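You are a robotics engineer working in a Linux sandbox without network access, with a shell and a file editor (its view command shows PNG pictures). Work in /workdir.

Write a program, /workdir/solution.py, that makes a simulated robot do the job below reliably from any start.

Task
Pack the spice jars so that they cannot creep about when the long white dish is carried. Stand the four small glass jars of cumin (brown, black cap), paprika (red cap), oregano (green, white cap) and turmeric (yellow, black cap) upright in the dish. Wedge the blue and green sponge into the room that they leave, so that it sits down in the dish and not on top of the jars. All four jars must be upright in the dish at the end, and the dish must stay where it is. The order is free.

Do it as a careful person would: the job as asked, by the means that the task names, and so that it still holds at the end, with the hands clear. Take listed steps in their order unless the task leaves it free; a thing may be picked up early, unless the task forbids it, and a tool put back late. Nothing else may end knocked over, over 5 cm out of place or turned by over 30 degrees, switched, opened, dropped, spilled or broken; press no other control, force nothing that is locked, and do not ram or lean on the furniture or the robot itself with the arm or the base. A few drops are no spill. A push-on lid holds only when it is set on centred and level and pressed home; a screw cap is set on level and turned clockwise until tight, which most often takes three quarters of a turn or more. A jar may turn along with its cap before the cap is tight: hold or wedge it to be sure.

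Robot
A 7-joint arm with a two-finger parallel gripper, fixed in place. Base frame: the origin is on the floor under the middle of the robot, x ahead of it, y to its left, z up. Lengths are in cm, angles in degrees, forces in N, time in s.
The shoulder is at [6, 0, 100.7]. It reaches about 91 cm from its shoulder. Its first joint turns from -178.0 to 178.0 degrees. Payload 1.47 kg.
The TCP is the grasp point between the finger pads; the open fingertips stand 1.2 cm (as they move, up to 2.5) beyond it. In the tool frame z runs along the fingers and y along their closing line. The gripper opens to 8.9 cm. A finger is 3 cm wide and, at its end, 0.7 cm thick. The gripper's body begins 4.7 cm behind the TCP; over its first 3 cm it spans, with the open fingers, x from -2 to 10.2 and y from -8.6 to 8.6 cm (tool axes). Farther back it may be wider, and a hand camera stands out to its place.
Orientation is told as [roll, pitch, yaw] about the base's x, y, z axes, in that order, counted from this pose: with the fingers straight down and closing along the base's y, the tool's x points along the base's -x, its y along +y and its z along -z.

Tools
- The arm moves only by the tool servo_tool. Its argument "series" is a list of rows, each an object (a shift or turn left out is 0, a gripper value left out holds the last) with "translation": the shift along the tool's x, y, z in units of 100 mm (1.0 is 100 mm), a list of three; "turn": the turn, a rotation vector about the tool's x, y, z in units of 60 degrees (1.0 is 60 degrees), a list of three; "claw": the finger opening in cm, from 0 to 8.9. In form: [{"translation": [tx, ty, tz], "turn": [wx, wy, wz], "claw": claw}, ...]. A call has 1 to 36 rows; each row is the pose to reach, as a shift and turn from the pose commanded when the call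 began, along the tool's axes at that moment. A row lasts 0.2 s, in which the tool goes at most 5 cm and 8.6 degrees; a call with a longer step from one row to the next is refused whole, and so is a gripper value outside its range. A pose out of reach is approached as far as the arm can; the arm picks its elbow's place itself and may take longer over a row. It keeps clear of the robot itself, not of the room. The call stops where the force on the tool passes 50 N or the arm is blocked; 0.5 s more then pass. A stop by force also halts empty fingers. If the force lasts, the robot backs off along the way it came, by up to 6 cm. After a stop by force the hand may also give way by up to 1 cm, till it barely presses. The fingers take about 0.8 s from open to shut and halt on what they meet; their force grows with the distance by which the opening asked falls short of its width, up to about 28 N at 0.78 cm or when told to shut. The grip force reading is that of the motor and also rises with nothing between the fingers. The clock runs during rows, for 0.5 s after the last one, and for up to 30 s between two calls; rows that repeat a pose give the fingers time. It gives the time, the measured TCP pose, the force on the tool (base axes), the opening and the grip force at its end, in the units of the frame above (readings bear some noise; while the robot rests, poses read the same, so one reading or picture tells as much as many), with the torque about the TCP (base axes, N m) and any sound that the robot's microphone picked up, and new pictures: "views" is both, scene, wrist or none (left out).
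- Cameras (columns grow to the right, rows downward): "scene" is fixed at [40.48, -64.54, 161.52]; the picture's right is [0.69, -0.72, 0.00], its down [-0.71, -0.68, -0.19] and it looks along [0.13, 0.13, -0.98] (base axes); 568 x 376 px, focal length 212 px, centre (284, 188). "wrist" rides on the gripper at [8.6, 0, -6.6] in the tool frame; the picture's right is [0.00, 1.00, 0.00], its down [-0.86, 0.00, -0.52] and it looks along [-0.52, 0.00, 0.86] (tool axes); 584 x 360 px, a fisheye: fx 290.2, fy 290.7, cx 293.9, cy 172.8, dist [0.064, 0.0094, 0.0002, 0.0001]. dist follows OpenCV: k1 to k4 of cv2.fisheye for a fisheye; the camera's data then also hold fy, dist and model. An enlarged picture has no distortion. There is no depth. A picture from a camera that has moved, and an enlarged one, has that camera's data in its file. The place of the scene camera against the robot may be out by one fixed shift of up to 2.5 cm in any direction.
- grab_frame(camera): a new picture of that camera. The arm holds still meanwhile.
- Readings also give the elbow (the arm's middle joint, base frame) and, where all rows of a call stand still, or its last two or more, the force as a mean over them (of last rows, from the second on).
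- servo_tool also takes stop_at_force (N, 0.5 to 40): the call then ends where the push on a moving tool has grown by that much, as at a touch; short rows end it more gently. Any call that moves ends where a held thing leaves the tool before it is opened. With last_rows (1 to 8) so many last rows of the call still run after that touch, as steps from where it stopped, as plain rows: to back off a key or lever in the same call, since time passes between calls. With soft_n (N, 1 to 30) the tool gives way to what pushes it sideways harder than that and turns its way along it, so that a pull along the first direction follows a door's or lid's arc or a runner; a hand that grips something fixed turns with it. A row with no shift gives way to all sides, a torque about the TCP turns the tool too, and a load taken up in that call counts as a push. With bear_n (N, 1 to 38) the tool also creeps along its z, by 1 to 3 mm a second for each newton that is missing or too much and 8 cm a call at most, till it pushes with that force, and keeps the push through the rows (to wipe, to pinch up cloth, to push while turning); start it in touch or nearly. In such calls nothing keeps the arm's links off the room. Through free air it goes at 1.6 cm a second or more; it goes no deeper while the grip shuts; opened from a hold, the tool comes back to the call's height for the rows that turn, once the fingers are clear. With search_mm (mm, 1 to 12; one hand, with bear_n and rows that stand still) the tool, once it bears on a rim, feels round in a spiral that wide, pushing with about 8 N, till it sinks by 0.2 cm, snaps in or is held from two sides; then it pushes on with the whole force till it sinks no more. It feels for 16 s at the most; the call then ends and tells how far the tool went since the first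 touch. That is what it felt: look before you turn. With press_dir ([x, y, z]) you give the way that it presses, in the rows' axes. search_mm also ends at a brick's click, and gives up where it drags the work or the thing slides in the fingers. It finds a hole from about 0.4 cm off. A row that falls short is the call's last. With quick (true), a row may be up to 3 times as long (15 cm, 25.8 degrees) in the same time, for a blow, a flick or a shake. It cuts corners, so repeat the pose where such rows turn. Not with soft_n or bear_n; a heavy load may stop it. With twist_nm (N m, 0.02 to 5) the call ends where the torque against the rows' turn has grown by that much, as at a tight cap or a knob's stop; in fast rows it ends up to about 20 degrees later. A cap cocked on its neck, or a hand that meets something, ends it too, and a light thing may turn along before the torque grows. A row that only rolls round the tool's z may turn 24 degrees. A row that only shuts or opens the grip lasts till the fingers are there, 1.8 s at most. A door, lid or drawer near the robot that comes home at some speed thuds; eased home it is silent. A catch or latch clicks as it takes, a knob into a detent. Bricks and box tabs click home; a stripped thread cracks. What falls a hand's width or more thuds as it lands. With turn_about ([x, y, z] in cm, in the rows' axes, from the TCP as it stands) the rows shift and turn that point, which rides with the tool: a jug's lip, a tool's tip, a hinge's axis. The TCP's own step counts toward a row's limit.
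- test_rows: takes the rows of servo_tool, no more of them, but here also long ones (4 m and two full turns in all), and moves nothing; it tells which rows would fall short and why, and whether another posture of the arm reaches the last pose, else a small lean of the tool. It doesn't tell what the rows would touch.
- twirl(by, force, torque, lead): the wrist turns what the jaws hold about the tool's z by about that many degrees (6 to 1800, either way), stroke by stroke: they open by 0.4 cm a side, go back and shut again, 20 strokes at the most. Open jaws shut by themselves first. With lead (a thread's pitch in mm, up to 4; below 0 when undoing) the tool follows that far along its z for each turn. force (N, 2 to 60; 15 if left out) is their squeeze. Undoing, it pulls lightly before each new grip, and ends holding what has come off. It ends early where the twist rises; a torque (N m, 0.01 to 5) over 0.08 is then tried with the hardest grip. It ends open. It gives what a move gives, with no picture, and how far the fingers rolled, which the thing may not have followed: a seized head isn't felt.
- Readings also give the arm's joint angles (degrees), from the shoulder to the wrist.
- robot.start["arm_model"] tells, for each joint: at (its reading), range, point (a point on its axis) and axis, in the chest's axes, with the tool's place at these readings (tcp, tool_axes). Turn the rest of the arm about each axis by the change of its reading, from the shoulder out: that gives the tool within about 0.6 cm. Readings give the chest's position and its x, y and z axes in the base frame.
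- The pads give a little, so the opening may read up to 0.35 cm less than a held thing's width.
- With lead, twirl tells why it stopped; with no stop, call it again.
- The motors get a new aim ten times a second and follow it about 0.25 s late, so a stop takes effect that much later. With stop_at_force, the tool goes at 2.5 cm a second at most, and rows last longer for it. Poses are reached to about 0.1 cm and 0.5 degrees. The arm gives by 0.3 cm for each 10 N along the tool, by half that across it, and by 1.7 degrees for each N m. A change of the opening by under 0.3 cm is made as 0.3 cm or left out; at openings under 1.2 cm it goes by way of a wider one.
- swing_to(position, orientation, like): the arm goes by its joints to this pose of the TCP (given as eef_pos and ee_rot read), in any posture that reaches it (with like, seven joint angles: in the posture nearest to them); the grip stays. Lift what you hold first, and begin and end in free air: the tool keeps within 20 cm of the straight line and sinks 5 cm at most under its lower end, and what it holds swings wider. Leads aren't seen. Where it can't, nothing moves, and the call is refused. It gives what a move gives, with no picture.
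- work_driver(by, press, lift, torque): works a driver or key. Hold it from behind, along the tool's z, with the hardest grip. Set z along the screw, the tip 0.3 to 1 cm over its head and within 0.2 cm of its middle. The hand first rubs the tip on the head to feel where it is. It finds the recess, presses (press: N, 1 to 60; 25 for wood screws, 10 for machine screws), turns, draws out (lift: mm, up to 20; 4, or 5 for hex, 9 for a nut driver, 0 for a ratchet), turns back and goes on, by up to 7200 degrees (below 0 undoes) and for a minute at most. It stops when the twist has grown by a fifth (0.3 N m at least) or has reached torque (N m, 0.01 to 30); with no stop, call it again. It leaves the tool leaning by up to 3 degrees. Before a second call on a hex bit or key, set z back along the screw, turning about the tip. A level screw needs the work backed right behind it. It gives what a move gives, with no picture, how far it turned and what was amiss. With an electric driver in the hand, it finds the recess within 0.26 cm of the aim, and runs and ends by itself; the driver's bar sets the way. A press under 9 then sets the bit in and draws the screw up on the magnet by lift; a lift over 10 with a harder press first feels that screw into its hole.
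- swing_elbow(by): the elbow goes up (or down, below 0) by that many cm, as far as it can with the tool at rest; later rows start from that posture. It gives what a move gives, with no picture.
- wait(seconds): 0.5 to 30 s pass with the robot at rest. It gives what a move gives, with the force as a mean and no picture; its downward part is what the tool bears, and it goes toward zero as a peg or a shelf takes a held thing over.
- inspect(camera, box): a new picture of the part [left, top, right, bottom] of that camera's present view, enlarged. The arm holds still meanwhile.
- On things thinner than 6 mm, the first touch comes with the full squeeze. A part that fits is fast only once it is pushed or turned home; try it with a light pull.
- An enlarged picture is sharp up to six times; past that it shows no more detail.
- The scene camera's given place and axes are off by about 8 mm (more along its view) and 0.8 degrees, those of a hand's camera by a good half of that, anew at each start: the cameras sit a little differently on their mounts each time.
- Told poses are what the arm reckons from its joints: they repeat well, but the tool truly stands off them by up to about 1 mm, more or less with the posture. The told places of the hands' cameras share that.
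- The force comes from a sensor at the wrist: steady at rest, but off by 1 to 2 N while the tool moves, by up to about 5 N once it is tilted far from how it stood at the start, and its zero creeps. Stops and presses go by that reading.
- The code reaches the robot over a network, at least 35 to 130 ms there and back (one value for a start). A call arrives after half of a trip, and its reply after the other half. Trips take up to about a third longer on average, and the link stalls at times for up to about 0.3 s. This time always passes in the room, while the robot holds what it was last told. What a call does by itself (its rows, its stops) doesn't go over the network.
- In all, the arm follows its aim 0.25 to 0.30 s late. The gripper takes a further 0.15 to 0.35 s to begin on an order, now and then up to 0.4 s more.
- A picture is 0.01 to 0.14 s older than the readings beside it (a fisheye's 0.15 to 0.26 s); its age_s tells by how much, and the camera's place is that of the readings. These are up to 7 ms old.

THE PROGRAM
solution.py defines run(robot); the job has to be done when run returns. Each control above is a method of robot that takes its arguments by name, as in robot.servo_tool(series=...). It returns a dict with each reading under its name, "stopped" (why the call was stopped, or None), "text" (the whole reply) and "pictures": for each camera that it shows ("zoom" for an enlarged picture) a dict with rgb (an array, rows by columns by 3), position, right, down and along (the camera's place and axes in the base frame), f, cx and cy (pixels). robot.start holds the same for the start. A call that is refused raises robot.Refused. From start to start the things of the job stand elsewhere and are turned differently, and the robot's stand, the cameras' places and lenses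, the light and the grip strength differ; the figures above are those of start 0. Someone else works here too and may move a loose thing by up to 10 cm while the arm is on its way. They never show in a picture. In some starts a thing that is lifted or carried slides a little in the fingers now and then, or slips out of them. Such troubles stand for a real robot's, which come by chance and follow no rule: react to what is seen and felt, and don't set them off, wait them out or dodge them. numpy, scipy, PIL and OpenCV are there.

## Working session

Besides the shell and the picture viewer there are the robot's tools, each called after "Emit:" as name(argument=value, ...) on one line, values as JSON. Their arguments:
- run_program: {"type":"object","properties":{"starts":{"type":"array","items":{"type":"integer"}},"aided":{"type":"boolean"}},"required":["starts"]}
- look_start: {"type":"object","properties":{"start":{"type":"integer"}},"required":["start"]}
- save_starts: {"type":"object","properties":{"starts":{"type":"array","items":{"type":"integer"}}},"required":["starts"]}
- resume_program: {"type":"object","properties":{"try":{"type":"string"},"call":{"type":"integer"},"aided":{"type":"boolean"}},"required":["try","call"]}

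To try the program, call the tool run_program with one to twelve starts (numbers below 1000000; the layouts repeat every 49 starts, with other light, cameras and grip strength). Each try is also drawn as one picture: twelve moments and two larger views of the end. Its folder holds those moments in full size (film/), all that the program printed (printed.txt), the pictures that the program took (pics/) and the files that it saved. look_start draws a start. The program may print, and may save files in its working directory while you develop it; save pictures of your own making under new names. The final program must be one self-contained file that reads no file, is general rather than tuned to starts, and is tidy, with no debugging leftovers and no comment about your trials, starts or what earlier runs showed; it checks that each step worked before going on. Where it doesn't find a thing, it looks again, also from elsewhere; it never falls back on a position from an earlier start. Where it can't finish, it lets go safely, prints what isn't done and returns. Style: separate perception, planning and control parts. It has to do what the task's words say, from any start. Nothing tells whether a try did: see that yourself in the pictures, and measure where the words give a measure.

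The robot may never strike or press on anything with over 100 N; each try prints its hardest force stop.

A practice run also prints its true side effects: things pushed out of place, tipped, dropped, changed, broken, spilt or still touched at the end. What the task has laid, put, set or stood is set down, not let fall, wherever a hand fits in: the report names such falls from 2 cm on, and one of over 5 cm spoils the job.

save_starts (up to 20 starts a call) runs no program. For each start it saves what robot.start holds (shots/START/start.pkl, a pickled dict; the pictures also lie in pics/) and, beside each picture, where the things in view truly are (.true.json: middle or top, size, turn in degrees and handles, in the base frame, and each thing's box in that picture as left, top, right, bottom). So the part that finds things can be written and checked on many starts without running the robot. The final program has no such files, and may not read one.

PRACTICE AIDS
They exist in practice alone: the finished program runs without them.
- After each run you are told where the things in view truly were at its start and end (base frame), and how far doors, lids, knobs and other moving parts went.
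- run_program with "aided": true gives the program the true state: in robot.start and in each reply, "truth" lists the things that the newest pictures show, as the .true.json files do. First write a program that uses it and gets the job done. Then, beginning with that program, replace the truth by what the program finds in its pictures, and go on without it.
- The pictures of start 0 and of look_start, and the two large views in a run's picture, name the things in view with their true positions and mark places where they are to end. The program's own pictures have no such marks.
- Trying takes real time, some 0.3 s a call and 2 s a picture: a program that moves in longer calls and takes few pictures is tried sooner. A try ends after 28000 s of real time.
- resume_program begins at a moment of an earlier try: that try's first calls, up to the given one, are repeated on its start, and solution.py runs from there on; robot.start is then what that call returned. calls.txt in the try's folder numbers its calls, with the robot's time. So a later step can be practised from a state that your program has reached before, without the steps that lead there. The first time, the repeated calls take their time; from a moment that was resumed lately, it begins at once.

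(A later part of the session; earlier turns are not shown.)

```bash
cd /workdir; mkdir -p src; cat > src/a_head.py <<'E'
"""Pack four spice jars into the long white dish and wedge the sponge against them.

The jars go into one end of the dish as a two-by-two block, which fills its width.
The sponge is lowered lengthwise behind them, pushes them together and is then
twisted: two of its corners are squeezed between the long walls and a third sits
in the groove between the last two jars.

Parts: geometry and world model, perception, planning, control, the job.
Lengths are in cm, angles in degrees and forces in N, all in the base frame.
"""
from dataclasses import dataclass, field, replace

import cv2
import numpy as np
from scipy import ndimage
from scipy.optimize import least_squares
from scipy.spatial import ConvexHull
from scipy.spatial.transform import Rotation

# =============================================================================
# Geometry and world model
# =============================================================================

TABLE_Z = 91.0                              # nominal height of the table top
JAR_COUNT = 4
JAR_RADIUS, JAR_HEIGHT, JAR_SHOULDER = 2.3, 10.7, 7.9
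CAP_RADIUS, CAP_HEIGHT = 1.95, 1.8
DISH_OUTER, DISH_INNER = (13.25, 5.25), (12.85, 4.85)       # half sizes
DISH_FLOOR, DISH_HEIGHT = 0.4, 1.6
SPONGE_HALF, SPONGE_HEIGHT = (4.8, 3.3), 3.2
CARTON_HEIGHT = 7.5

UP = np.array([0.0, 0.0, 1.0])
SHOULDER = np.array([6.0, 0.0, 100.7])
TOOL_DOWN = np.diag([-1.0, 1.0, -1.0])      # the tool's axes at orientation [0, 0, 0]


class Trouble(Exception):
    """A step could not be planned or did not work; the text says which."""


def wrap(angle, period=360.0):
    return (angle + period / 2) % period - period / 2


def direction(angle):
    angle = np.radians(angle)
    return np.stack([np.cos(angle), np.sin(angle)], axis=-1)


def bearing(vector):
    return np.degrees(np.arctan2(vector[..., 1], vector[..., 0]))


def norm(vector):
    return np.linalg.norm(vector, axis=-1)


def azimuth(place):
    """The direction of a place as seen from the shoulder."""
    return bearing(place[..., :2] - SHOULDER[:2])


def radius(place):
    return norm(place[..., :2] - SHOULDER[:2])


def turn_matrix(angle):
    return np.column_stack([direction(angle), direction(angle + 90)])


def make_pose(xy, z, heading, lean):
    """A pose is [x, y, z, heading, lean]; arrays of poses broadcast.

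    The hand camera stands out toward the heading, the fingers lean that way from
    straight down, and their closing line is always level.
    """
    xy = np.asarray(xy, float)
    return np.stack(np.broadcast_arrays(xy[..., 0], xy[..., 1], z, heading, lean), axis=-1)


def tool_axes(pose):
    """The tool's x, y and z axes as the columns of a matrix."""
    heading, lean = np.radians(pose[..., 3]), np.radians(pose[..., 4:5])
    ahead = np.stack([np.cos(heading), np.sin(heading), 0 * heading], axis=-1)
    x = np.cos(lean) * ahead + np.sin(lean) * UP
    z = np.sin(lean) * ahead - np.cos(lean) * UP
    return np.stack([x, np.cross(z, x), z], axis=-1)


def raised(pose, height):
    return pose + np.array([0, 0, height, 0, 0])


def backed_off(pose, height):
    """The pose drawn back along the fingers until it stands higher by that much."""
    along = tool_axes(pose)[..., 2]
    result = np.array(pose)
    result[..., :3] += along * height / along[..., 2:]
    return result


def wrist_turn(pose):
    """The heading counted from the arm's own direction, which is what the last joint does."""
    return wrap(pose[..., 3] - azimuth(pose))


def prism_distance(flat_distance, height_above):
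    outside = np.hypot(np.maximum(flat_distance, 0), np.maximum(height_above, 0))
    return outside + np.minimum(np.maximum(flat_distance, height_above), 0)


@dataclass(eq=False)
class Jar:
    """An upright jar."""
    xy: np.ndarray
    base: float
    cap: str

    @property
    def top(self):
        return self.base + JAR_HEIGHT

    def footprint(self):
        return self.xy + JAR_RADIUS * direction(np.arange(0, 360, 20))

    def distance(self, points):
        off_axis, z = norm(points[..., :2] - self.xy), points[..., 2]
        return np.minimum(prism_distance(off_axis - JAR_RADIUS, z - self.base - JAR_SHOULDER),
                          prism_distance(off_axis - CAP_RADIUS, z - self.top))


@dataclass(eq=False)
class Slab:
    """A box-shaped thing that lies flat: the dish, the sponge or a carton."""
    xy: np.ndarray
    yaw: float
    half: tuple
    base: float
    height: float

    @property
    def top(self):
        return self.base + self.height

    def to_local(self, xy):
        return (xy - self.xy) @ turn_matrix(self.yaw)

    def to_world(self, local):
        return self.xy + np.asarray(local) @ turn_matrix(self.yaw).T

    def footprint(self):
        corners = np.array([[1, 1], [-1, 1], [-1, -1], [1, -1], [1, 1]]) * self.half
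        return self.to_world(np.linspace(corners[:-1], corners[1:], 6, endpoint=False).reshape(-1, 2))

    def flat_distance(self, xy):
        beyond = np.abs(self.to_local(xy)) - self.half
        return prism_distance(beyond[..., 0], beyond[..., 1])

    def distance(self, points):
        return prism_distance(self.flat_distance(points[..., :2]), points[..., 2] - self.top)


@dataclass
class World:
    """What is known to stand on the table."""
    table_z: float = TABLE_Z
    jars: list = field(default_factory=list)
    dish: Slab = None
    sponge: Slab = None
    cartons: list = field(default_factory=list)
    trodden: list = field(default_factory=list)     # points where things have stood: surely table

    def things(self, without=()):
        things = self.jars + self.cartons + [self.dish, self.sponge]
        return [thing for thing in things if thing is not None and thing not in without]

    def support_z(self, xy):
        in_dish = self.dish is not None and self.dish.flat_distance(xy) < -1.0
        return self.table_z + (DISH_FLOOR if in_dish else 0.0)

    def depth_on_table(self, xy):
        """How far places lie inside the part of the table that things have stood on."""
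        points = np.vstack(self.trodden + [thing.footprint() for thing in self.things()])
        edges = ConvexHull(points).equations
        return -(xy @ edges[:, :2].T + edges[:, 2]).max(axis=-1)

E
cat > src/c_plan.py <<'E'

# =============================================================================
# Planning
# =============================================================================

UPPER_ARM, FOREARM, WRIST_OFFSET, HAND_LENGTH = 29.8, 35.1, 7.6, 24.7
WRIST_REACH = (24.0, 63.6)                  # usable distances from shoulder to wrist
MAX_WRIST_TURN = 140.0
LEANS = np.arange(0, 49, 6.0)

JAR_GRIP_DEPTH = 3.1                        # TCP below the cap's top: the pads reach the glass
JAR_OPENINGS, JAR_RELEASE = (7.6, 6.2), 5.3
SPONGE_OPENING, SPONGE_GRIP, SPONGE_RELEASE = 8.9, 5.0, 7.3
CARRY_LIFTS = (2.5, 4.3, 8.6, 12.2)         # over the rim, the sponge, a carton, the jars
CRUISE_HEIGHT = 17.5                        # of the empty hand's TCP over the table
LANE = DISH_INNER[1] - JAR_RADIUS - 0.05    # of a packed jar from the dish's long axis
FIRST_ROW = JAR_RADIUS + 0.05 - DISH_INNER[0]
WEDGE_ANGLE = 31.0                          # of the wedged sponge against the dish
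WEDGE_LAG = 2.5                             # by which the soft sponge stays behind the hand
WEDGE_SQUEEZE = 0.25                        # by which it is pressed into the jars


def box_points(xs, ys, zs, spacing):
    """Points on the surface of a box."""
    axes = [np.linspace(low, high, int(np.ceil(abs(high - low) / spacing)) + 1) for low, high in (xs, ys, zs)]
    grid = np.stack(np.meshgrid(*axes, indexing="ij"), axis=-1)
    surface = np.ones(grid.shape[:3], bool)
    surface[1:-1, 1:-1, 1:-1] = False
    return grid[surface]


def fingertip_reach(opening):
    return np.interp(opening, [2.0, 4.6, 6.6, 8.9], [2.5, 2.25, 1.87, 1.2])


def finger_parts(opening):
    """The convex parts of the finger on the +y side, each as points in the tool frame."""
    inner, tip = opening / 2, fingertip_reach(opening)
    link = np.linspace([0, inner + 1.8, tip - 4.4], [0, min(inner + 5.0, 8.7), tip - 7.5], 6)
    return [box_points((-1.55, 1.55), (inner, inner + 0.75), (tip - 5.3, tip), 0.9),
            box_points((-1.0, 1.0), (inner + 0.75, inner + 1.45), (tip - 4.0, tip - 0.9), 1.05),
            box_points((-1.55, 1.55), (inner + 0.75, inner + 1.8), (tip - 5.3, tip - 4.0), 1.3),
            np.vstack([link + [0.8, 0, 0], link - [0.8, 0, 0]])]


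def hand_points(opening):
    """The outline of fingers, gripper body and camera in the tool frame."""
    finger = np.vstack(finger_parts(opening))
    body = [box_points((-half, half), (-5.4, 5.4), (z, z), 1.4)
            for z, half in ((-4.7, 2.1), (-7.0, 2.5), (-10.0, 3.0), (-13.0, 3.6))]
    back_box = box_points((-5.9, -3.0), (-2.5, 2.5), (-12.6, -8.0), 1.7)
    camera = box_points((7.4, 11.2), (-1.6, 1.6), (-10.3, -6.4), 2.0)
    return np.vstack([finger, finger * [1, -1, 1], *body, back_box, camera])


def load_points(thing, grip):
    """The outline of a thing in the tool frame, once it is gripped at that pose."""
    outline = thing.footprint()
    layers = [np.column_stack([outline, np.full(len(outline), z)]) for z in (thing.base, thing.base + 3.0)]
    return (np.vstack(layers) - grip[:3]) @ tool_axes(grip)


def wrist_place(pose):
    along = tool_axes(pose)[..., 2]
    axis_point = pose[..., :3] - HAND_LENGTH * along
    outward = axis_point - SHOULDER
    outward = outward - along * np.sum(outward * along, axis=-1, keepdims=True)
    return axis_point - WRIST_OFFSET * outward / norm(outward)[..., None]


def reach_margin(pose):
    """Positive where the arm gets to the pose without coming near its limits."""
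    span = norm(wrist_place(pose) - SHOULDER)
    margin = np.minimum(span - WRIST_REACH[0], WRIST_REACH[1] - span)
    return np.minimum(margin, (MAX_WRIST_TURN - np.abs(wrist_turn(pose))) / 10)


def within_reach(pose):
    """The pose, drawn toward the shoulder as far as the arm's length needs."""
    pose = np.array(pose)
    while norm(wrist_place(pose) - SHOULDER) > WRIST_REACH[1] and radius(pose) > 30:
        pose[:2] -= 0.25 * direction(azimuth(pose))
    return pose


def arm_points(pose):
    """Points along the middle of the arm's links, with the elbow up."""
    wrist = wrist_place(pose)
    span = norm(wrist - SHOULDER)[..., None]
    line = (wrist - SHOULDER) / span
    above = UP - line * line[..., 2:]
    along = (UPPER_ARM ** 2 - FOREARM ** 2 + span ** 2) / (2 * span)
    height = np.sqrt(np.maximum(UPPER_ARM ** 2 - along ** 2, 0))
    elbow = SHOULDER + along * line + height * above / norm(above)[..., None]
    flange = pose[..., :3] - 17.0 * tool_axes(pose)[..., 2]
    return np.stack([(SHOULDER + 2 * elbow) / 3, elbow, (3 * elbow + wrist) / 4, (elbow + wrist) / 2,
                     (elbow + 3 * wrist) / 4, wrist, (wrist + flange) / 2, flange], axis=-2)


def clearance(poses, points, obstacles, link_radius=6.0):
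    """For each pose, the least distance of the tool-frame points and the arm from the obstacles."""
    placed = poses[..., None, :3] + points @ np.swapaxes(tool_axes(poses), -1, -2)
    arm = arm_points(poses)
    result = np.full(poses.shape[:-1], 9.0)
    for obstacle in obstacles:
        result = np.minimum(result, obstacle.distance(arm).min(axis=-1) - link_radius)
        near = norm(poses[..., :2] - obstacle.xy) < 30
        if near.any():
            result[near] = np.minimum(result[near], obstacle.distance(placed[near]).min(axis=-1))
    return result


def path_cost(paths, checks, least):
    """The cost of each of the paths [path, step, pose]; infinite if out of reach or too close.

    checks lists (steps, tool-frame points, obstacles) that have to stay `least` apart.
    """
    reach = reach_margin(paths).min(axis=-1)
    room = np.where(reach >= 0, 9.0, -1.0)
    for steps, points, obstacles in checks:
        alive = room >= least
        room[alive] = np.minimum(room[alive], clearance(paths[alive][:, steps], points, obstacles).min(axis=-1))
    cost = (np.abs(paths[:, 0, 4]) / 12 + np.abs(wrist_turn(paths)).max(axis=-1) / 120
            + 0.4 * np.maximum(2.0 - reach, 0) + 2.0 * np.maximum(least + 0.8 - room, 0))
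    return np.where(room >= least, cost, np.inf)


def with_retreat(grips, height):
    """The paths that lead from the gripping poses back along the fingers."""
    return np.stack([backed_off(grips, step) for step in np.linspace(0, height, 5)], axis=-2)


@dataclass
class Pick:
    grip: np.ndarray
    opening: float
    cost: float


@dataclass
class Put:
    """Poses with the load on its support: it comes down at the first and is let go at the last."""
    path: np.ndarray
    cost: float


@dataclass
class Transfer:
    thing: object
    pick: Pick
    put: Put
    purpose: str

    @property
    def cost(self):
        return self.pick.cost + self.put.cost


@dataclass
class Layout:
    """The packing's own frame: u runs from the jars' end to the free end, the sponge twists toward v."""
    end: int
    side: int

    def yaw(self, dish):
        return dish.yaw + (0 if self.end > 0 else 180)

    def to_world(self, dish, uv):
        return dish.to_world(np.asarray(uv) * [self.end, self.end * self.side])

    def to_local(self, dish, xy):
        return dish.to_local(xy) * [self.end, self.end * self.side]

    def lanes(self, world):
        """The jars that are properly packed, by lane (+1, -1) and from the end wall on."""
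        lanes = {1: [], -1: []}
        for jar in sorted(world.jars, key=lambda jar: self.to_local(world.dish, jar.xy)[0]):
            u, v = self.to_local(world.dish, jar.xy)
            lane = lanes[1 if v > 0 else -1]
            gap = u - FIRST_ROW - 2 * JAR_RADIUS * len(lane)
            if abs(abs(v) - LANE) < 0.7 and len(lane) < 2 and -0.8 < gap < (3.8 if lane else 1.2):
                lane.append(jar)
        return lanes

    def packed(self, world):
        return sum(self.lanes(world).values(), [])

    def next_slot(self, world):
        """(u, v) of the next jar's place."""
        lanes = self.lanes(world)
        side = 1 if len(lanes[1]) <= len(lanes[-1]) else -1
        ahead = [self.to_local(world.dish, jar.xy)[0] for jar in lanes[side]]
        return np.array([ahead[0] + 2 * JAR_RADIUS + 0.1 if ahead else FIRST_ROW, side * LANE])

    def block(self, world, count=JAR_COUNT, last_gap=0.0):
        """The first jars of the block as they are to stand."""
        slots = [(FIRST_ROW + row * (2 * JAR_RADIUS + 0.05), side * LANE) for row in (0, 1) for side in (1, -1)]
        slots[-1] = (slots[-1][0] + last_gap, slots[-1][1])
        return [Jar(self.to_world(world.dish, slot), world.table_z + DISH_FLOOR, "") for slot in slots[:count]]


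def jar_picks(world, jar):
    """For each lean that works, the best way to grip the jar."""
    headings = azimuth(jar.xy) + np.arange(-120, 121, 10.0)
    others, picks = world.things(without=[jar]), {}
    for lean in LEANS:
        grips = make_pose(jar.xy, jar.top - JAR_GRIP_DEPTH, headings, lean)
        paths = np.concatenate([with_retreat(grips, 8.5), raised(grips, CARRY_LIFTS[0])[:, None]], axis=1)
        for penalty, opening in enumerate(JAR_OPENINGS):
            costs = path_cost(paths, [(slice(None), hand_points(opening), others)], 0.5) + penalty
            best = np.argmin(costs)
            if costs[best] < (picks[lean].cost if lean in picks else np.inf):
                picks[lean] = Pick(grips[best], opening, costs[best])
    return picks


def jar_put(world, jar, track, base, lean, least):
    """The best way to lower a jar at the first place of the track and slide it to the last."""
    headings = azimuth(track[-1]) + np.arange(-130, 131, 5.0)
    slide = make_pose(track, base + JAR_HEIGHT - JAR_GRIP_DEPTH, headings[:, None], lean)
    paths = np.concatenate([raised(slide[:, :1], CARRY_LIFTS[0]), slide, with_retreat(slide[:, -1], 8.5)], axis=1)
    others, count = world.things(without=[jar]), len(track) + 1
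    costs = path_cost(paths, [(slice(count, None), hand_points(JAR_RELEASE + 0.2), others),
                              (slice(0, count), hand_points(2 * JAR_RADIUS), others)], least)
    best = np.argmin(costs)
    return Put(slide[best], costs[best])


def slot_put(world, layout, jar, lean):
    """How a jar gets into the next slot. It comes down clear of walls and jars and slides home.

    The last jar has neighbours on two sides; it may stop short, and the sponge pushes it home.
    """
    u, v = layout.next_slot(world)
    count = len(layout.packed(world))
    run_up = 4.2 if count % 2 else 1.6
    best = Put(None, np.inf)
    for gap in (0.0, 0.6, 1.2, 1.8, 2.4, 3.0) if count == JAR_COUNT - 1 else (0.0,):
        if best.cost < 0.8 * gap:
            break
        entry = np.array([u + max(run_up, gap + 1.0), v - np.sign(v) * 0.9])
        track = np.vstack([entry, np.linspace([entry[0] - 0.8, v], [u + gap, v], 4)])
        track = layout.to_world(world.dish, track)
        if any(norm(other.xy - track).min() < 2 * JAR_RADIUS - 0.3 for other in world.jars if other is not jar):
            continue
        put = jar_put(world, jar, track, world.table_z + DISH_FLOOR, lean, 0.25)
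        if put.cost + 0.8 * gap < best.cost:
            best = Put(put.path, put.cost + 0.8 * gap)
    return best


def free_spots(world, thing, margin, room):
    """Places on the table with that much room around them and within easy reach, nearest first."""
    grid = np.stack(np.meshgrid(np.arange(-20, 80, 2.0), np.arange(-80, 80, 2.0)), axis=-1).reshape(-1, 2)
    grid = grid[(world.depth_on_table(grid) > margin) & (np.abs(radius(grid) - 48) < 17)]
    points = np.column_stack([grid, np.full(len(grid), world.table_z)])
    grid = grid[np.min([other.distance(points) for other in world.things(without=[thing])], axis=0) > room]
    return grid[np.argsort(norm(grid - thing.xy) + np.maximum(radius(grid) - 56, 0) * 3)]


def jar_transfer(world, layout, jar):
    """The best way to move the jar straight into the next slot, or None."""
    best = None
    for lean, pick in jar_picks(world, jar).items():
        if best is None or pick.cost + lean / 12 < best.cost:
            transfer = Transfer(jar, pick, slot_put(world, layout, jar, lean), "pack")
            if transfer.cost < (best.cost if best else np.inf):
                best = transfer
    return best


def jar_relay(world, jar):
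    """A way to set the jar down nearer the robot, where it can be gripped anew, or None."""
    picks = sorted(jar_picks(world, jar).values(), key=lambda pick: pick.cost)
    spots = free_spots(world, jar, JAR_RADIUS, 6.5)
    for spot in spots[norm(spots - jar.xy) > 4][:12]:
        for pick in picks[:2]:
            put = jar_put(world, jar, spot[None], world.table_z, pick.grip[4], 1.0)
            if np.isfinite(put.cost):
                return Transfer(jar, pick, put, "relay")
    return None


def sponge_poses(xy, yaw, top, hold):
    """Hand poses for the sponge at xy with its +x end toward yaw, held at (shift along it, lean)."""
    shift, lean = hold
    height = top + 0.25 * np.sin(np.radians(np.abs(lean)))
    return make_pose(xy + shift * direction(yaw), height, yaw, lean)


SPONGE_HOLDS = [(shift, lean) for lean in np.arange(-30, 43, 6.0) for shift in (0.0, 1.0, -1.0, 2.0, -2.0)]


def sponge_pick(world, hold):
    """The better of the two ways to take that hold of the sponge."""
    sponge = world.sponge
    grips = sponge_poses(sponge.xy, sponge.yaw + np.array([0.0, 180.0]), sponge.top, hold)
    paths = np.concatenate([with_retreat(grips, 10.0), raised(grips, CARRY_LIFTS[0])[:, None]], axis=1)
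    tall = world.things(without=[sponge, world.dish])
    costs = path_cost(paths, [(slice(None), hand_points(SPONGE_OPENING), tall)], 0.6)
    best = np.argmin(costs)
    return Pick(grips[best], SPONGE_OPENING, costs[best] + abs(hold[0]) / 3)


def touching_u(angle, jars_uv):
    """How near to the packed end the sponge's middle comes, at that angle, before it touches a jar."""
    us = np.arange(10, -3, -0.02)
    core = Slab(np.zeros(2), angle, tuple(np.subtract(SPONGE_HALF, 0.3)), 0, 0)
    offsets = jars_uv - np.column_stack([us, 0 * us])[:, None]
    return us[np.argmax(core.flat_distance(offsets).min(axis=1) < JAR_RADIUS + 0.3)]


def wedge_track(world, layout, first_angle):
    """Rows (u, angle) for the sponge's middle: where it comes down, the push and the twist."""
    standing = layout.to_local(world.dish, np.array([jar.xy for jar in layout.packed(world)]))
    home = layout.to_local(world.dish, np.array([jar.xy for jar in layout.block(world)]))
    push = np.linspace(touching_u(first_angle, standing) + 0.8, touching_u(first_angle, home) - WEDGE_SQUEEZE, 3)
    twist = [(touching_u(angle, home) - WEDGE_SQUEEZE, angle + WEDGE_LAG * angle / WEDGE_ANGLE)
             for angle in np.linspace(first_angle, WEDGE_ANGLE, 5)[1:]]
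    return np.array([(u, first_angle) for u in push] + twist)


def wedge_put(world, layout, hold, tracks):
    """The best way to wedge the sponge in with that hold."""
    top = world.table_z + DISH_FLOOR + SPONGE_HEIGHT
    paths = []
    for track in tracks:
        centres = layout.to_world(world.dish, track * [1, 0])
        for flip in (0, 180):
            slide = sponge_poses(centres, layout.yaw(world.dish) + layout.side * track[:, 1] + flip, top, hold)
            paths.append(np.vstack([raised(slide[0], CARRY_LIFTS[0]), slide, with_retreat(slide[-1], 10.0)]))
    paths, count = np.array(paths), len(tracks[0]) + 1
    standing = world.things(without=[world.sponge, world.dish])
    pushed = [thing for thing in standing if thing not in layout.packed(world)] + layout.block(world)
    costs = path_cost(paths, [(slice(count, None), hand_points(SPONGE_RELEASE), pushed),
                              (slice(3, count), hand_points(SPONGE_GRIP + 0.4), pushed),
                              (slice(0, 2), hand_points(SPONGE_GRIP + 0.4), standing)], 0.45)
    costs += np.repeat([track[0, 1] / 20 for track in tracks], 2)
    best = np.argmin(costs)
    return Put(paths[best, 1:count], costs[best])


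def wedge_puts(world, layout, holds=SPONGE_HOLDS):
    """The holds with which the sponge can be wedged in, each with its way."""
    tracks = [wedge_track(world, layout, angle) for angle in (0.0, 12.0)]
    puts = {hold: wedge_put(world, layout, hold, tracks) for hold in holds}
    return {hold: put for hold, put in puts.items() if np.isfinite(put.cost)}


def sponge_transfer(world, layout):
    """The best way to take the sponge from where it lies and wedge it in, or None."""
    transfers = [Transfer(world.sponge, sponge_pick(world, hold), put, "wedge")
                 for hold, put in wedge_puts(world, layout).items()]
    return min((t for t in transfers if np.isfinite(t.cost)), key=lambda t: t.cost, default=None)


def finished_block(world, layout):
    """The world as it will be once the jars are packed."""
    trodden = world.trodden + [jar.footprint() for jar in world.jars]
    return replace(world, jars=layout.block(world, last_gap=1.2), trodden=trodden)


def sponge_relay(world, layout):
    """A way to lay the sponge where the packed jars will not keep the hand from it, or None."""
    later = finished_block(world, layout)
    puts = wedge_puts(later, layout)
    later_holds = sorted(puts, key=lambda hold: puts[hold].cost)[:3]
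    picks = {hold: sponge_pick(world, hold) for hold in SPONGE_HOLDS}
    hold = min(picks, key=lambda hold: picks[hold].cost)
    if not later_holds or not np.isfinite(picks[hold].cost):
        return None
    others = world.things(without=[world.sponge])
    tall = [thing for thing in others if thing is not world.dish]
    for spot in free_spots(world, world.sponge, 3.5, 6.5)[:60]:
        yaws = azimuth(spot) + np.arange(-90, 91, 30.0)
        grips = sponge_poses(spot, yaws, world.table_z + SPONGE_HEIGHT, hold)
        costs = path_cost(with_retreat(grips, 10.0), [(slice(None), hand_points(SPONGE_OPENING), tall)], 1.0)
        for index in np.argsort(costs)[:np.isfinite(costs).sum()]:
            laid = replace(later, sponge=replace(world.sponge, xy=spot, yaw=yaws[index], base=world.table_z))
            if min(sponge_pick(laid, later_hold).cost for later_hold in later_holds) < 6:
                return Transfer(world.sponge, picks[hold], Put(grips[index][None], costs[index]), "relay")
    return None


def layout_cost(world, layout):
    """How hard it is to fill the slots and wedge the sponge with this layout."""
    later = finished_block(world, layout)
    wedge = min((put.cost for put in wedge_puts(later, layout).values()), default=np.inf)
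    direct = sponge_transfer(later, layout) if np.isfinite(wedge) else None
    cost = min(direct.cost if direct else np.inf, wedge + 8.0)
    for count in range(JAR_COUNT):
        partly = replace(world, jars=layout.block(world, count), sponge=None)
        if np.isfinite(cost):
            cost += min(slot_put(partly, layout, None, lean).cost for lean in LEANS[::2])
    return cost


def choose_layout(world):
    costs = {(end, side): layout_cost(world, Layout(end, side)) for end in (1, -1) for side in (1, -1)}
    best = min(costs, key=costs.get)
    if not np.isfinite(costs[best]):
        raise Trouble("the hand cannot work at either end of the dish")
    return Layout(*best)


def next_transfer(world, layout):
    """What to move next, and how."""
    loose = [jar for jar in world.jars if jar not in layout.packed(world)]
    if not loose:
        transfer = sponge_transfer(world, layout) or sponge_relay(world, layout)
        if transfer is None:
            raise Trouble("the hand finds no way to take the sponge and wedge it in")
        return transfer
    if world.dish.flat_distance(world.sponge.xy) < 0 or not sponge_transfer(finished_block(world, layout), layout):
        transfer = sponge_relay(world, layout)
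        if transfer:
            return transfer
    loose.sort(key=lambda jar: (world.dish.flat_distance(jar.xy) > 5, -radius(jar.xy)))
    for plan in (lambda jar: jar_transfer(world, layout, jar), lambda jar: jar_relay(world, jar)):
        for jar in loose:
            transfer = plan(jar)
            if transfer:
                return transfer
    raise Trouble("the hand finds no way to move another jar into the dish")


def poses_along(places, start, goal, count):
    """Evenly spaced poses along the polylines [line, corner, xy], turning from start to goal."""
    lengths = np.cumsum(norm(np.diff(places, axis=1, prepend=places[:, :1])) + 1e-6, axis=1)
    share = np.linspace(0, 1, count)
    xy = np.array([[np.interp(share * length[-1], length, line[:, k]) for k in (0, 1)]
                   for line, length in zip(places, lengths)]).transpose(0, 2, 1)
    turn = np.interp(share, [0.15, 0.85], [wrist_turn(start), wrist_turn(goal)])
    return make_pose(xy, np.interp(share, [0, 1], [start[2], goal[2]]), azimuth(xy) + turn,
                     np.interp(share, [0, 1], [start[4], goal[4]]))


def carry_path(world, thing, grip, goal, opening):
    """Poses that carry a thing from above the grip to above the goal, as low as can be.

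    The way leads around what stands on the table rather than over it, so that a thing that
    slips out has not far to fall.
    """
    points = np.vstack([hand_points(opening), load_points(thing, grip)])
    others = world.things(without=[thing])
    ends = np.array([grip[:2], goal[:2]])
    axes = [np.arange(low - 16, high + 16, 3.0) for low, high in zip(ends.min(axis=0), ends.max(axis=0))]
    vias = np.stack(np.meshgrid(*axes), axis=-1).reshape(-1, 2)
    vias = np.vstack([ends.mean(axis=0), vias[world.depth_on_table(vias) > 0]])
    lines = np.stack(np.broadcast_arrays(ends[0], vias, ends[1]), axis=1)
    lines = lines[np.argsort(norm(np.diff(lines, axis=1)).sum(axis=1), kind="stable")]
    for lift in CARRY_LIFTS:
        height = grip[2] - thing.base + world.table_z + lift
        start, end = raised(grip, height - grip[2]), raised(goal, height - goal[2])
        paths = poses_along(lines, start, end, 41)
        if lift == CARRY_LIFTS[-1]:
            paths = np.array([[within_reach(pose) for pose in paths[0]]])
        at_ends = clearance(np.array([start, end]), points, others) - 0.15
        from_ends = norm(paths[..., None, :2] - ends)
        for margin in (1.5, 0.7):
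            wanted = np.minimum((at_ends + 0.2 * from_ends).min(axis=-1), margin)
            for path, room in zip(paths, wanted):
                if reach_margin(path).min() >= -0.2 and is_clear(path, points, others, room, world):
                    return path
    raise Trouble("there is no free way to carry it")


def is_clear(path, points, obstacles, room, world):
    """Whether the points keep that much room along the path; the dish's rim may pass closer."""
    tall = [thing for thing in obstacles if thing is not world.dish]
    return all((clearance(path[::stride], points, tall) >= room[::stride]).all() for stride in (8, 1))


def cruise_path(start, goal):
    """Poses for the empty hand between two poses that are above everything."""
    def polar(pose):
        return np.array([azimuth(pose), radius(pose), pose[2], wrist_turn(pose), pose[4]])
    angle, distance, z, turn, lean = np.linspace(polar(start), polar(goal), 21).T
    poses = make_pose(SHOULDER[:2] + distance[:, None] * direction(angle), z, angle + turn, lean)
    return np.array([within_reach(pose) for pose in poses[1:-1]] + [goal])


def look_pose(target, distance, turn=0.0, lean=31.0):
    """The pose from which the hand camera sees the target, between and ahead of the fingers."""
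    pose = make_pose(target[:2], target[2], azimuth(target) + turn, lean)
    sight = np.array([-np.sin(np.radians(29)), 0, np.cos(np.radians(29))])
    pose[:3] -= tool_axes(pose) @ (np.array([8.6, 0, -6.6]) + distance * sight)
    return within_reach(pose)

E
cat > dev/plantest.py <<'E'
import sys,os,json,pickle,time
exec(open('src/a_head.py').read()+open('src/c_plan.py').read())
def world_from_truth(things):
    w=World()
    for t in things:
        if t['name']=='spice jar': w.jars.append(Jar(np.array(t['centre'][:2]),t['centre'][2]-5.2,''))
        if t['name']=='dish of apple slices': w.dish=Slab(np.array(t['centre'][:2]),t['yaw'],DISH_OUTER,91.,DISH_HEIGHT)
        if t['name']=='tea box': w.cartons.append(Slab(np.array(t['centre'][:2]),t['yaw'],(6.5,3.25),91.,7.5))
        if t['name']=='sponge':
            c=np.array(t['corners'])[:,:2];e=[c[1]-c[0]+c[2]-c[3],c[2]-c[1]+c[3]-c[0]];e=max(e,key=norm)
            w.sponge=Slab(c.mean(0),float(bearing(e)),SPONGE_HALF,t['top_z']-3.2,SPONGE_HEIGHT)
    return w
def simulate(w):
    t0=time.time();w.trodden=[t.footprint() for t in w.things()]
    out=[]
    try:
        lay=choose_layout(w);out.append(f'L{lay.end,lay.side} {time.time()-t0:.0f}s')
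        for k in range(10):
            tr=next_transfer(w,lay);th=tr.thing;g=tr.put.path[-1]
            path=carry_path(w,th,tr.pick.grip,tr.put.path[0],4.6 if isinstance(th,Jar) else 5.4)
            s=f"{tr.purpose[0]}{'J' if isinstance(th,Jar) else 'S'} l{g[4]:.0f} c{tr.cost:.1f} h{path[0,2]-tr.pick.grip[2]:.0f}"
            if isinstance(th,Jar):
                if tr.purpose=='pack':
                    gap=lay.to_local(w.dish,g[:2])[0]-lay.next_slot(w)[0]
                    if gap>.1: s+=f' g{gap:.1f}'
                th.xy=g[:2].copy();th.base=w.support_z(th.xy)
            else:
                sh=(tr.pick.grip[:2]-th.xy)@direction(tr.pick.grip[3]);s+=f' x{sh:.0f}'
                th.xy=g[:2]-sh*direction(g[3]);th.yaw=g[3]
            out.append(s)
            if tr.purpose=='wedge': break
        else: out.append('FAIL loop')
    except Trouble as e: out.append('FAIL '+str(e))
    return ' | '.join(out)+f' {time.time()-t0:.0f}s'
if __name__=='__main__':
    ids=[int(x) for x in sys.argv[1:]] or sorted(int(d) for d in os.listdir('shots') if os.path.exists(f'shots/{d}/start.pkl'))
    for i in ids:
        t=json.load(open(f'shots/{i}/pics/000_scene.true.json'))['things']
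        print(i,simulate(world_from_truth(t)),flush=True)
E
export OMP_NUM_THREADS=1; (python3 dev/plantest.py $(seq 0 19) > tmp/p1.txt 2>&1 &) ; python3 dev/plantest.py $(seq 20 31) $(seq 33 39) > tmp/p2.txt 2>&1; sleep 15; cat tmp/p1.txt tmp/p2.txt
```

```text
0 L(-1, -1) 16s | pJ l12 c2.5 h2 | pJ l12 c2.5 h2 | pJ l0 c0.5 h2 | pJ l0 c2.2 h12 g1.8 | wS l0 c2.3 h2 x2 25s
1 L(1, 1) 15s | pJ l6 c1.7 h2 | pJ l0 c0.2 h2 | pJ l0 c0.5 h2 | pJ l0 c2.1 h2 g1.8 | wS l0 c2.2 h2 x2 24s
2 FAIL the hand cannot work at either end of the dish 3s
3 L(1, -1) 10s | pJ l0 c0.3 h2 | pJ l0 c0.2 h2 | pJ l0 c0.9 h4 | pJ l0 c2.3 h2 g1.8 | wS l0 c1.9 h2 x2 20s
4 L(1, -1) 15s | pJ l24 c4.0 h2 | pJ l6 c1.4 h2 | pJ l0 c0.6 h2 | pJ l0 c2.0 h2 g1.8 | wS l0 c2.2 h2 x2 20s
5 L(-1, -1) 14s | pJ l36 c6.2 h2 | pJ l12 c2.5 h2 | pJ l0 c1.1 h2 | pJ l6 c3.5 h4 g1.8 | wS l0 c2.1 h2 x2 24s
6 L(-1, 1) 11s | pJ l12 c2.6 h2 | pJ l0 c0.7 h2 | pJ l0 c0.2 h2 | pJ l0 c1.9 h2 g1.8 | wS l0 c1.7 h2 x2 15s
7 L(1, -1) 11s | pJ l0 c0.0 h2 | pJ l0 c0.3 h2 | pJ l0 c0.4 h2 | pJ l0 c1.8 h2 g1.8 | wS l0 c2.7 h2 x2 17s
8 L(1, -1) 11s | pJ l0 c0.0 h2 | pJ l0 c0.6 h2 | pJ l0 c0.0 h2 | pJ l0 c2.1 h2 g1.8 | wS l0 c1.9 h2 x2 17s
9 FAIL the hand cannot work at either end of the dish 3s
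10 L(-1, -1) 13s | pJ l6 c1.0 h2 | pJ l0 c0.6 h2 | pJ l0 c0.0 h2 | pJ l0 c2.0 h2 g1.8 | wS l0 c1.9 h2 x2 18s
11 L(-1, -1) 10s | pJ l12 c2.0 h2 | pJ l6 c2.3 h2 | pJ l0 c0.0 h2 | pJ l0 c2.1 h2 g1.8 | wS l0 c1.5 h2 x2 16s
12 L(-1, -1) 14s | pJ l24 c4.3 h2 | pJ l0 c0.3 h2 | pJ l0 c0.3 h2 | pJ l0 c1.8 h2 g1.8 | wS l0 c2.2 h2 x2 18s
13 L(-1, 1) 11s | pJ l6 c1.5 h2 | pJ l0 c1.0 h2 | pJ l0 c0.1 h2 | pJ l0 c2.0 h2 g1.8 | wS l0 c1.4 h2 x2 17s
14 L(1, 1) 9s | pJ l0 c0.0 h2 | pJ l0 c0.4 h2 | pJ l0 c0.3 h2 | pJ l0 c1.9 h2 g1.8 | wS l0 c1.5 h2 x2 13s
15 L(1, -1) 2s | pJ l18 c3.3 h2 | pJ l24 c5.7 h2 | pJ l12 c4.5 h2 | pJ l24 c8.6 h2 g3.0 | wS l-6 c3.5 h2 x1 6s
20 L(-1, -1) 11s | pJ l6 c1.0 h2 | pJ l0 c0.5 h2 | pJ l0 c0.0 h2 | pJ l0 c2.1 h2 g1.8 | wS l0 c1.3 h2 x2 19s
21 FAIL the hand cannot work at either end of the dish 2s
22 L(1, -1) 13s | pJ l0 c0.0 h2 | pJ l0 c0.6 h2 | pJ l0 c0.0 h2 | pJ l0 c2.1 h2 g1.8 | wS l0 c1.7 h2 x2 18s
23 L(-1, -1) 10s | pJ l0 c0.7 h2 | pJ l0 c0.5 h2 | pJ l0 c0.1 h2 | pJ l0 c1.9 h2 g1.8 | wS l0 c2.1 h2 x2 14s
24 L(1, 1) 15s | pJ l0 c0.0 h2 | pJ l0 c0.1 h2 | pJ l0 c0.7 h2 | pJ l0 c2.1 h2 g1.8 | wS l0 c1.9 h2 x2 22s
25 L(-1, -1) 10s | pJ l0 c0.0 h2 | pJ l0 c0.6 h2 | pJ l0 c0.0 h2 | pJ l0 c2.2 h2 g1.8 | wS l0 c1.6 h2 x2 14s
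26 L(-1, 1) 12s | pJ l0 c0.0 h2 | pJ l0 c0.6 h2 | pJ l0 c0.0 h2 | pJ l0 c2.0 h4 g1.8 | wS l0 c1.8 h2 x2 21s
27 FAIL the hand cannot work at either end of the dish 5s
28 FAIL the hand cannot work at either end of the dish 2s
29 FAIL the hand cannot work at either end of the dish 3s
30 L(-1, 1) 13s | pJ l0 c0.0 h2 | pJ l0 c0.2 h2 | pJ l0 c0.6 h2 | pJ l0 c2.2 h2 g1.8 | wS l0 c1.7 h2 x2 19s
31 L(1, -1) 18s | pJ l0 c0.0 h2 | pJ l0 c0.8 h2 | pJ l0 c0.6 h2 | pJ l0 c1.9 h2 g1.8 | wS l0 c2.2 h2 x2 25s
33 FAIL the hand cannot work at either end of the dish 3s
34 FAIL the hand cannot work at either end of the dish 3s
35 L(-1, 1) 15s | pJ l0 c0.2 h2 | pJ l0 c0.2 h2 | pJ l0 c0.5 h2 | pJ l0 c1.8 h2 g1.8 | wS l0 c3.7 h2 x1 20s
36 L(1, -1) 11s | pJ l6 c1.4 h2 | pJ l0 c0.2 h2 | pJ l0 c0.4 h2 | pJ l0 c1.9 h2 g1.8 | wS l0 c1.8 h2 x2 19s
37 L(1, -1) 13s | pJ l0 c0.0 h2 | pJ l0 c0.5 h2 | pJ l0 c0.2 h2 | pJ l0 c1.8 h2 g1.8 | wS l0 c1.6 h2 x2 18s
38 FAIL the hand cannot work at either end of the dish 2s
39 L(-1, 1) 8s | pJ l0 c0.0 h2 | pJ l0 c0.6 h2 | pJ l0 c0.0 h2 | pJ l0 c2.1 h2 g1.8 | wS l0 c1.4 h12 x2 17s
```

```bash
cd /workdir; python3 - <<'E'
import re
s=open('src/c_plan.py').read()
def sub(a,b,new):
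    global s
    i=s.index(a);j=s.index(b,i)
    s=s[:i]+new+s[j:]
s=s.replace("WRIST_REACH = (24.0, 63.6)","WRIST_REACH = (24.0, 64.0)")
sub('@dataclass\nclass Layout','def jar_picks','''@dataclass
class Layout:
    """The packing's own frame: u runs from the jars' end to the free end, the sponge twists toward v.

    The jars stand in two lanes. Where the fingers or the arm's length keep a jar from its home,
    it stops short, at most at its limit of u, and the sponge pushes it home later.
    """
    end: int
    side: int
    limits: tuple = (LAST_ROW_LIMIT,) * JAR_COUNT

    def yaw(self, dish):
        return dish.yaw + (0 if self.end > 0 else 180)

    def to_world(self, dish, uv):
        return dish.to_world(np.asarray(uv) * [self.end, self.end * self.side])

    def to_local(self, dish, xy):
        return dish.to_local(xy) * [self.end, self.end * self.side]

    def lanes(self, world):
        """The jars that stand properly in the lanes (+1, -1), from the end wall on."""
        lanes = {1: [], -1: []}
        for jar in sorted(world.jars, key=lambda jar: self.to_local(world.dish, jar.xy)[0]):
            u, v = self.to_local(world.dish, jar.xy)
            lane = lanes[1 if v > 0 else -1]
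            slot = 2 * len(lane) + (v < 0)
            if abs(abs(v) - LANE) < 0.7 and slot < JAR_COUNT and FIRST_ROW - 0.8 < u < self.limits[slot] + 0.8:
                lane.append(jar)
        return lanes

    def packed(self, world):
        return sum(self.lanes(world).values(), [])

    def next_slot(self, world):
        """The next slot's number and the (u, v) of its foremost free place."""
        lanes = self.lanes(world)
        side = 1 if len(lanes[1]) <= len(lanes[-1]) else -1
        ahead = [self.to_local(world.dish, jar.xy)[0] for jar in lanes[side]]
        u = ahead[0] + 2 * JAR_RADIUS + 0.1 if ahead else FIRST_ROW
        return 2 * len(ahead) + (side < 0), np.array([u, side * LANE])

    def block(self, world, us=HOMES):
        """Jars that stand in the slots at these values of u."""
        return [Jar(self.to_world(world.dish, (u, LANE * (-1) ** slot)), world.table_z + DISH_FLOOR, "")
                for slot, u in enumerate(us)]


''')
s=s.replace('''WEDGE_ANGLE =''','''HOMES = (FIRST_ROW,) * 2 + (FIRST_ROW + 2 * JAR_RADIUS,) * 2
LAST_ROW_LIMIT = -0.6                       # beyond it the sponge would not fit in behind a jar
WEDGE_ANGLE =''',1)
sub('def slot_put','def free_spots','''def slot_put(world, layout, jar, lean):
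    """How a jar gets into the next slot. It comes down clear of walls and jars and slides along its lane."""
    slot, (u, v) = layout.next_slot(world)
    others = [other.xy for other in world.jars if other is not jar]
    best = Put(None, np.inf)
    for gap in np.arange(0, max(layout.limits[slot] - u, 0) + 0.01, 0.6):
        if best.cost < GAP_COST * gap:
            break
        for run_up in np.arange(1.2, 7, 0.5):
            entry = layout.to_world(world.dish, (u + gap + run_up, v - np.sign(v) * 0.8))
            if all(norm(entry - other) > 2 * JAR_RADIUS + 1.3 for other in others):
                break
        track = layout.to_world(world.dish, np.linspace([u + gap + run_up - 0.8, v], [u + gap, v], 4))
        track = np.vstack([entry, track])
        if all(norm(track - other).min() > 2 * JAR_RADIUS - 0.3 for other in others):
            put = jar_put(world, jar, track, world.table_z + DISH_FLOOR, lean, 0.25)
            best = min(best, Put(put.path, put.cost + GAP_COST * gap), key=lambda put: put.cost)
    return best


''')
s=s.replace('''WEDGE_ANGLE =''','''GAP_COST = 1.5                              # per cm that a jar stops short
WEDGE_ANGLE =''',1)
s=s.replace('''SPONGE_HOLDS = [(shift, lean) for lean in np.arange(-30, 43, 6.0) for shift in (0.0, 1.0, -1.0, 2.0, -2.0)]
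''','''def hold_cost(hold):
    """The least that picking and putting the sponge costs with that hold."""
    return abs(hold[0]) / 3 + abs(hold[1]) / 6


SPONGE_HOLDS = sorted(((shift, lean) for lean in np.arange(-30, 43, 6.0) for shift in (0, 1, -1, 2, -2)),
                      key=hold_cost)
''')
sub('def wedge_puts','def sponge_relay','''def wedge_puts(world, layout):
    """Yields the holds with which the sponge can be wedged in, easy ones first, each with its way."""
    tracks = [wedge_track(world, layout, angle) for angle in (0.0, 12.0)]
    for hold in SPONGE_HOLDS:
        put = wedge_put(world, layout, hold, tracks)
        if np.isfinite(put.cost):
            yield hold, put


def sponge_transfer(world, layout):
    """The best way to take the sponge from where it lies and wedge it in, or None."""
    best = None
    for hold, put in wedge_puts(world, layout):
        if best and best.cost < hold_cost(hold) + 0.5:
            break
        transfer = Transfer(world.sponge, sponge_pick(world, hold), put, "wedge")
        if transfer.cost < (best.cost if best else np.inf):
            best = transfer
    return best


def finished_block(world, layout):
    """The world as it will be once the jars stand in their lanes."""
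    trodden = world.trodden + [jar.footprint() for jar in world.jars]
    return replace(world, jars=layout.block(world, layout.limits), trodden=trodden)


''')
s=s.replace('''    puts = wedge_puts(later, layout)
    later_holds = sorted(puts, key=lambda hold: puts[hold].cost)[:3]
''','''    later_holds = [hold for hold, _ in islice(wedge_puts(later, layout), 3)]
''')
sub('def layout_cost','def next_transfer','''def rehearse(world, end, side):
    """Fills the slots and wedges the sponge in thought; gives the cost and the layout with its limits."""
    layout, us, cost = Layout(end, side), [], 0.0
    for _ in range(JAR_COUNT):
        partly = replace(world, jars=layout.block(world, us), sponge=None)
        best = Put(None, np.inf)
        for lean in LEANS:
            if lean / 6 < best.cost:
                put = slot_put(partly, layout, None, lean)
                best = min(best, Put(put.path, put.cost + lean / 12), key=lambda put: put.cost)
        if best.path is None:
            return np.inf, layout
        us.append(layout.to_local(world.dish, best.path[-1, :2])[0])
        cost += best.cost
    layout = Layout(end, side, tuple(np.add(us, [0.1, 0.1, 0.7, 0.7])))
    later = finished_block(world, layout)
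    wedge = min((put.cost for _, put in islice(wedge_puts(later, layout), 4)), default=np.inf)
    direct = sponge_transfer(later, layout) if np.isfinite(wedge) else None
    return cost + min(direct.cost if direct else np.inf, wedge + 8.0), layout


def choose_layout(world):
    cost, layout = min((rehearse(world, end, side) for end in (1, -1) for side in (1, -1)),
                       key=lambda rehearsal: rehearsal[0])
    if not np.isfinite(cost):
        raise Trouble("the hand cannot work at either end of the dish")
    return layout


''')
open('src/c_plan.py','w').write(s)
h=open('src/a_head.py').read()
h=h.replace("from dataclasses import dataclass, field, replace\n","from dataclasses import dataclass, field, replace\nfrom itertools import islice\n")
open('src/a_head.py','w').write(h)
p=open('dev/plantest.py').read()
p=p.replace("lay.next_slot(w)[0]","lay.next_slot(w)[1][0]").replace("out.append(f'L{lay.end,lay.side} {time.time()-t0:.0f}s')","out.append(('near' if radius(lay.to_world(w.dish,(-10,0)))<radius(w.dish.xy) else 'far')+f' {time.time()-t0:.0f}s')")
open('dev/plantest.py','w').write(p)
E
export OMP_NUM_THREADS=1; python3 dev/plantest.py $(seq 0 19) > tmp/p1.txt 2>&1 & python3 dev/plantest.py $(seq 20 31) $(seq 33 39) > tmp/p2.txt 2>&1; wait; cat tmp/p1.txt tmp/p2.txt | sed 's/ h2//g; s/pJ //g'
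```

```text
0 near 7s | l12 c2.4 | l12 c2.5 | l0 c0.5 | l0 c3.1 h4 g1.2 | wS l0 c2.4 x2 11s
1 near 11s | l6 c1.5 | l0 c0.2 | l0 c0.5 | l0 c3.2 g1.8 | wS l0 c2.1 x2 16s
2 FAIL the hand cannot work at either end of the dish 7s
3 near 5s | l0 c0.1 | l0 c0.2 | l0 c0.8 h4 | l0 c3.6 g1.8 | wS l0 c1.9 x2 9s
4 near 6s | l18 c3.8 | l6 c1.2 | l0 c0.6 | l0 c3.2 g1.2 | wS l0 c2.2 x2 9s
5 near 9s | l36 c6.1 | l12 c2.5 | l0 c0.9 | l6 c4.6 h4 g1.2 | wS l0 c2.2 x2 11s
6 near 6s | l12 c2.5 | l0 c0.5 | l0 c0.2 | l0 c3.1 g1.8 | wS l0 c1.8 x2 9s
7 far 7s | l0 c0.0 | l0 c0.3 | l0 c0.4 | l0 c3.0 g1.8 | wS l0 c2.7 x2 9s
8 near 6s | l0 c0.0 | l0 c0.6 | l0 c0.0 | l0 c3.4 g1.8 | wS l0 c1.9 x2 9s
9 far 7s | l36 c6.0 | l24 c8.9 g3.0 | l18 c9.2 g3.6 | l12 c7.0 g2.4 | wS l18 c5.1 x-2 11s
10 near 6s | l6 c1.0 | l0 c0.6 | l0 c0.0 | l0 c3.3 g1.8 | wS l0 c1.9 x2 9s
11 near 5s | l12 c2.0 | l6 c2.1 | l0 c0.0 | l0 c3.3 g1.2 | wS l0 c1.5 x2 8s
12 near 6s | l24 c4.1 | l0 c0.3 | l0 c0.3 | l0 c3.0 g1.2 | wS l0 c2.2 x2 8s
13 near 6s | l6 c1.4 | l0 c0.8 | l0 c0.0 | l0 c3.3 g1.8 | wS l0 c1.4 x2 9s
14 near 7s | l0 c0.0 | l0 c0.4 | l0 c0.3 | l0 c3.2 g1.2 | wS l0 c1.5 x2 9s
15 far 8s | l18 c3.2 | l18 c5.1 | l12 c4.2 g0.6 | l18 c9.9 g3.6 | wS l-6 c3.3 x1 12s
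16 near 7s | l0 c0.1 | l6 c1.5 h9 | l0 c0.7 | l6 c4.9 h4 g1.2 | wS l0 c2.3 x2 10s
17 near 7s | l12 c2.5 | l6 c1.3 | l0 c0.5 | l0 c3.6 g1.2 | wS l0 c2.1 x2 9s
18 near 7s | l12 c2.0 | l0 c0.3 | l0 c0.3 | l0 c3.0 g1.2 | wS l0 c1.6 x2 10s
19 near 6s | l6 c1.0 | l0 c0.4 | l0 c0.2 | l0 c3.2 g1.2 | wS l0 c2.3 x2 10s
20 near 5s | l6 c1.0 | l0 c0.5 | l0 c0.0 | l0 c3.3 g1.2 | wS l0 c1.4 x2 8s
21 far 9s | l30 c5.0 | l24 c10.0 g3.6 | l18 c7.2 g2.4 | l12 c5.5 g1.8 | wS l12 c4.7 x-2 12s
22 near 6s | l0 c0.0 | l0 c0.6 | l0 c0.0 | l0 c3.3 g1.8 | wS l0 c1.7 x2 10s
23 near 5s | l0 c0.5 | l0 c0.5 | l0 c0.1 | l0 c3.1 g1.8 | wS l0 c2.1 x2 8s
24 far 5s | l0 c0.0 | l0 c0.0 | l0 c0.8 h4 | l0 c3.4 g1.8 | wS l0 c2.0 x2 8s
25 near 7s | l0 c0.0 | l0 c0.7 | l0 c0.0 | l0 c3.4 g1.2 | wS l0 c1.5 x2 10s
26 near 6s | l0 c0.0 | l0 c0.6 | l0 c0.0 | l0 c3.2 g1.8 | wS l0 c1.8 x2 10s
27 far 7s | l24 c4.0 | l18 c6.6 g1.8 | l18 c5.5 g1.2 | l6 c4.4 g1.8 | wS l0 c3.8 x2 10s
28 far 8s | l36 c6.0 | l24 c9.0 g3.0 | l18 c9.2 g3.6 | l12 c7.0 g2.4 | wS l18 c5.0 x-2 12s
29 far 7s | l24 c4.6 | l24 c10.0 g3.6 | l18 c6.9 g1.8 | l12 c5.0 g1.8 | wS l12 c4.3 x-2 10s
30 near 5s | l0 c0.0 | l0 c0.1 | l0 c0.6 | l0 c3.5 g1.8 | wS l0 c1.7 x2 8s
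31 far 5s | l0 c0.0 | l0 c0.6 | l0 c0.6 | l0 c3.2 g1.8 | wS l0 c2.2 x2 8s
33 far 8s | l24 c4.0 | l24 c5.8 h4 | l12 c4.3 g0.6 | l18 c9.8 h4 g3.6 | wS l-6 c3.4 x1 12s
34 far 7s | l18 c3.5 | l18 c8.2 g3.0 | l12 c5.0 g1.2 | l6 c3.4 g1.2 | wS l12 c4.6 x-2 10s
35 near 6s | l0 c0.0 | l0 c0.2 | l0 c0.5 | l0 c3.0 g1.8 | wS l0 c3.7 x1 10s
36 near 5s | l6 c1.2 | l0 c0.2 | l0 c0.4 | l0 c3.1 g1.2 | wS l0 c1.9 x2 8s
37 near 6s | l0 c0.0 | l0 c0.5 | l0 c0.2 | l0 c3.1 g1.8 | wS l0 c1.6 x2 9s
38 FAIL the hand cannot work at either end of the dish 7s
39 near 7s | l0 c0.0 | l0 c0.6 | l0 c0.0 | l0 c3.3 g1.2 | wS l0 c1.4 h12 x2 12s
```

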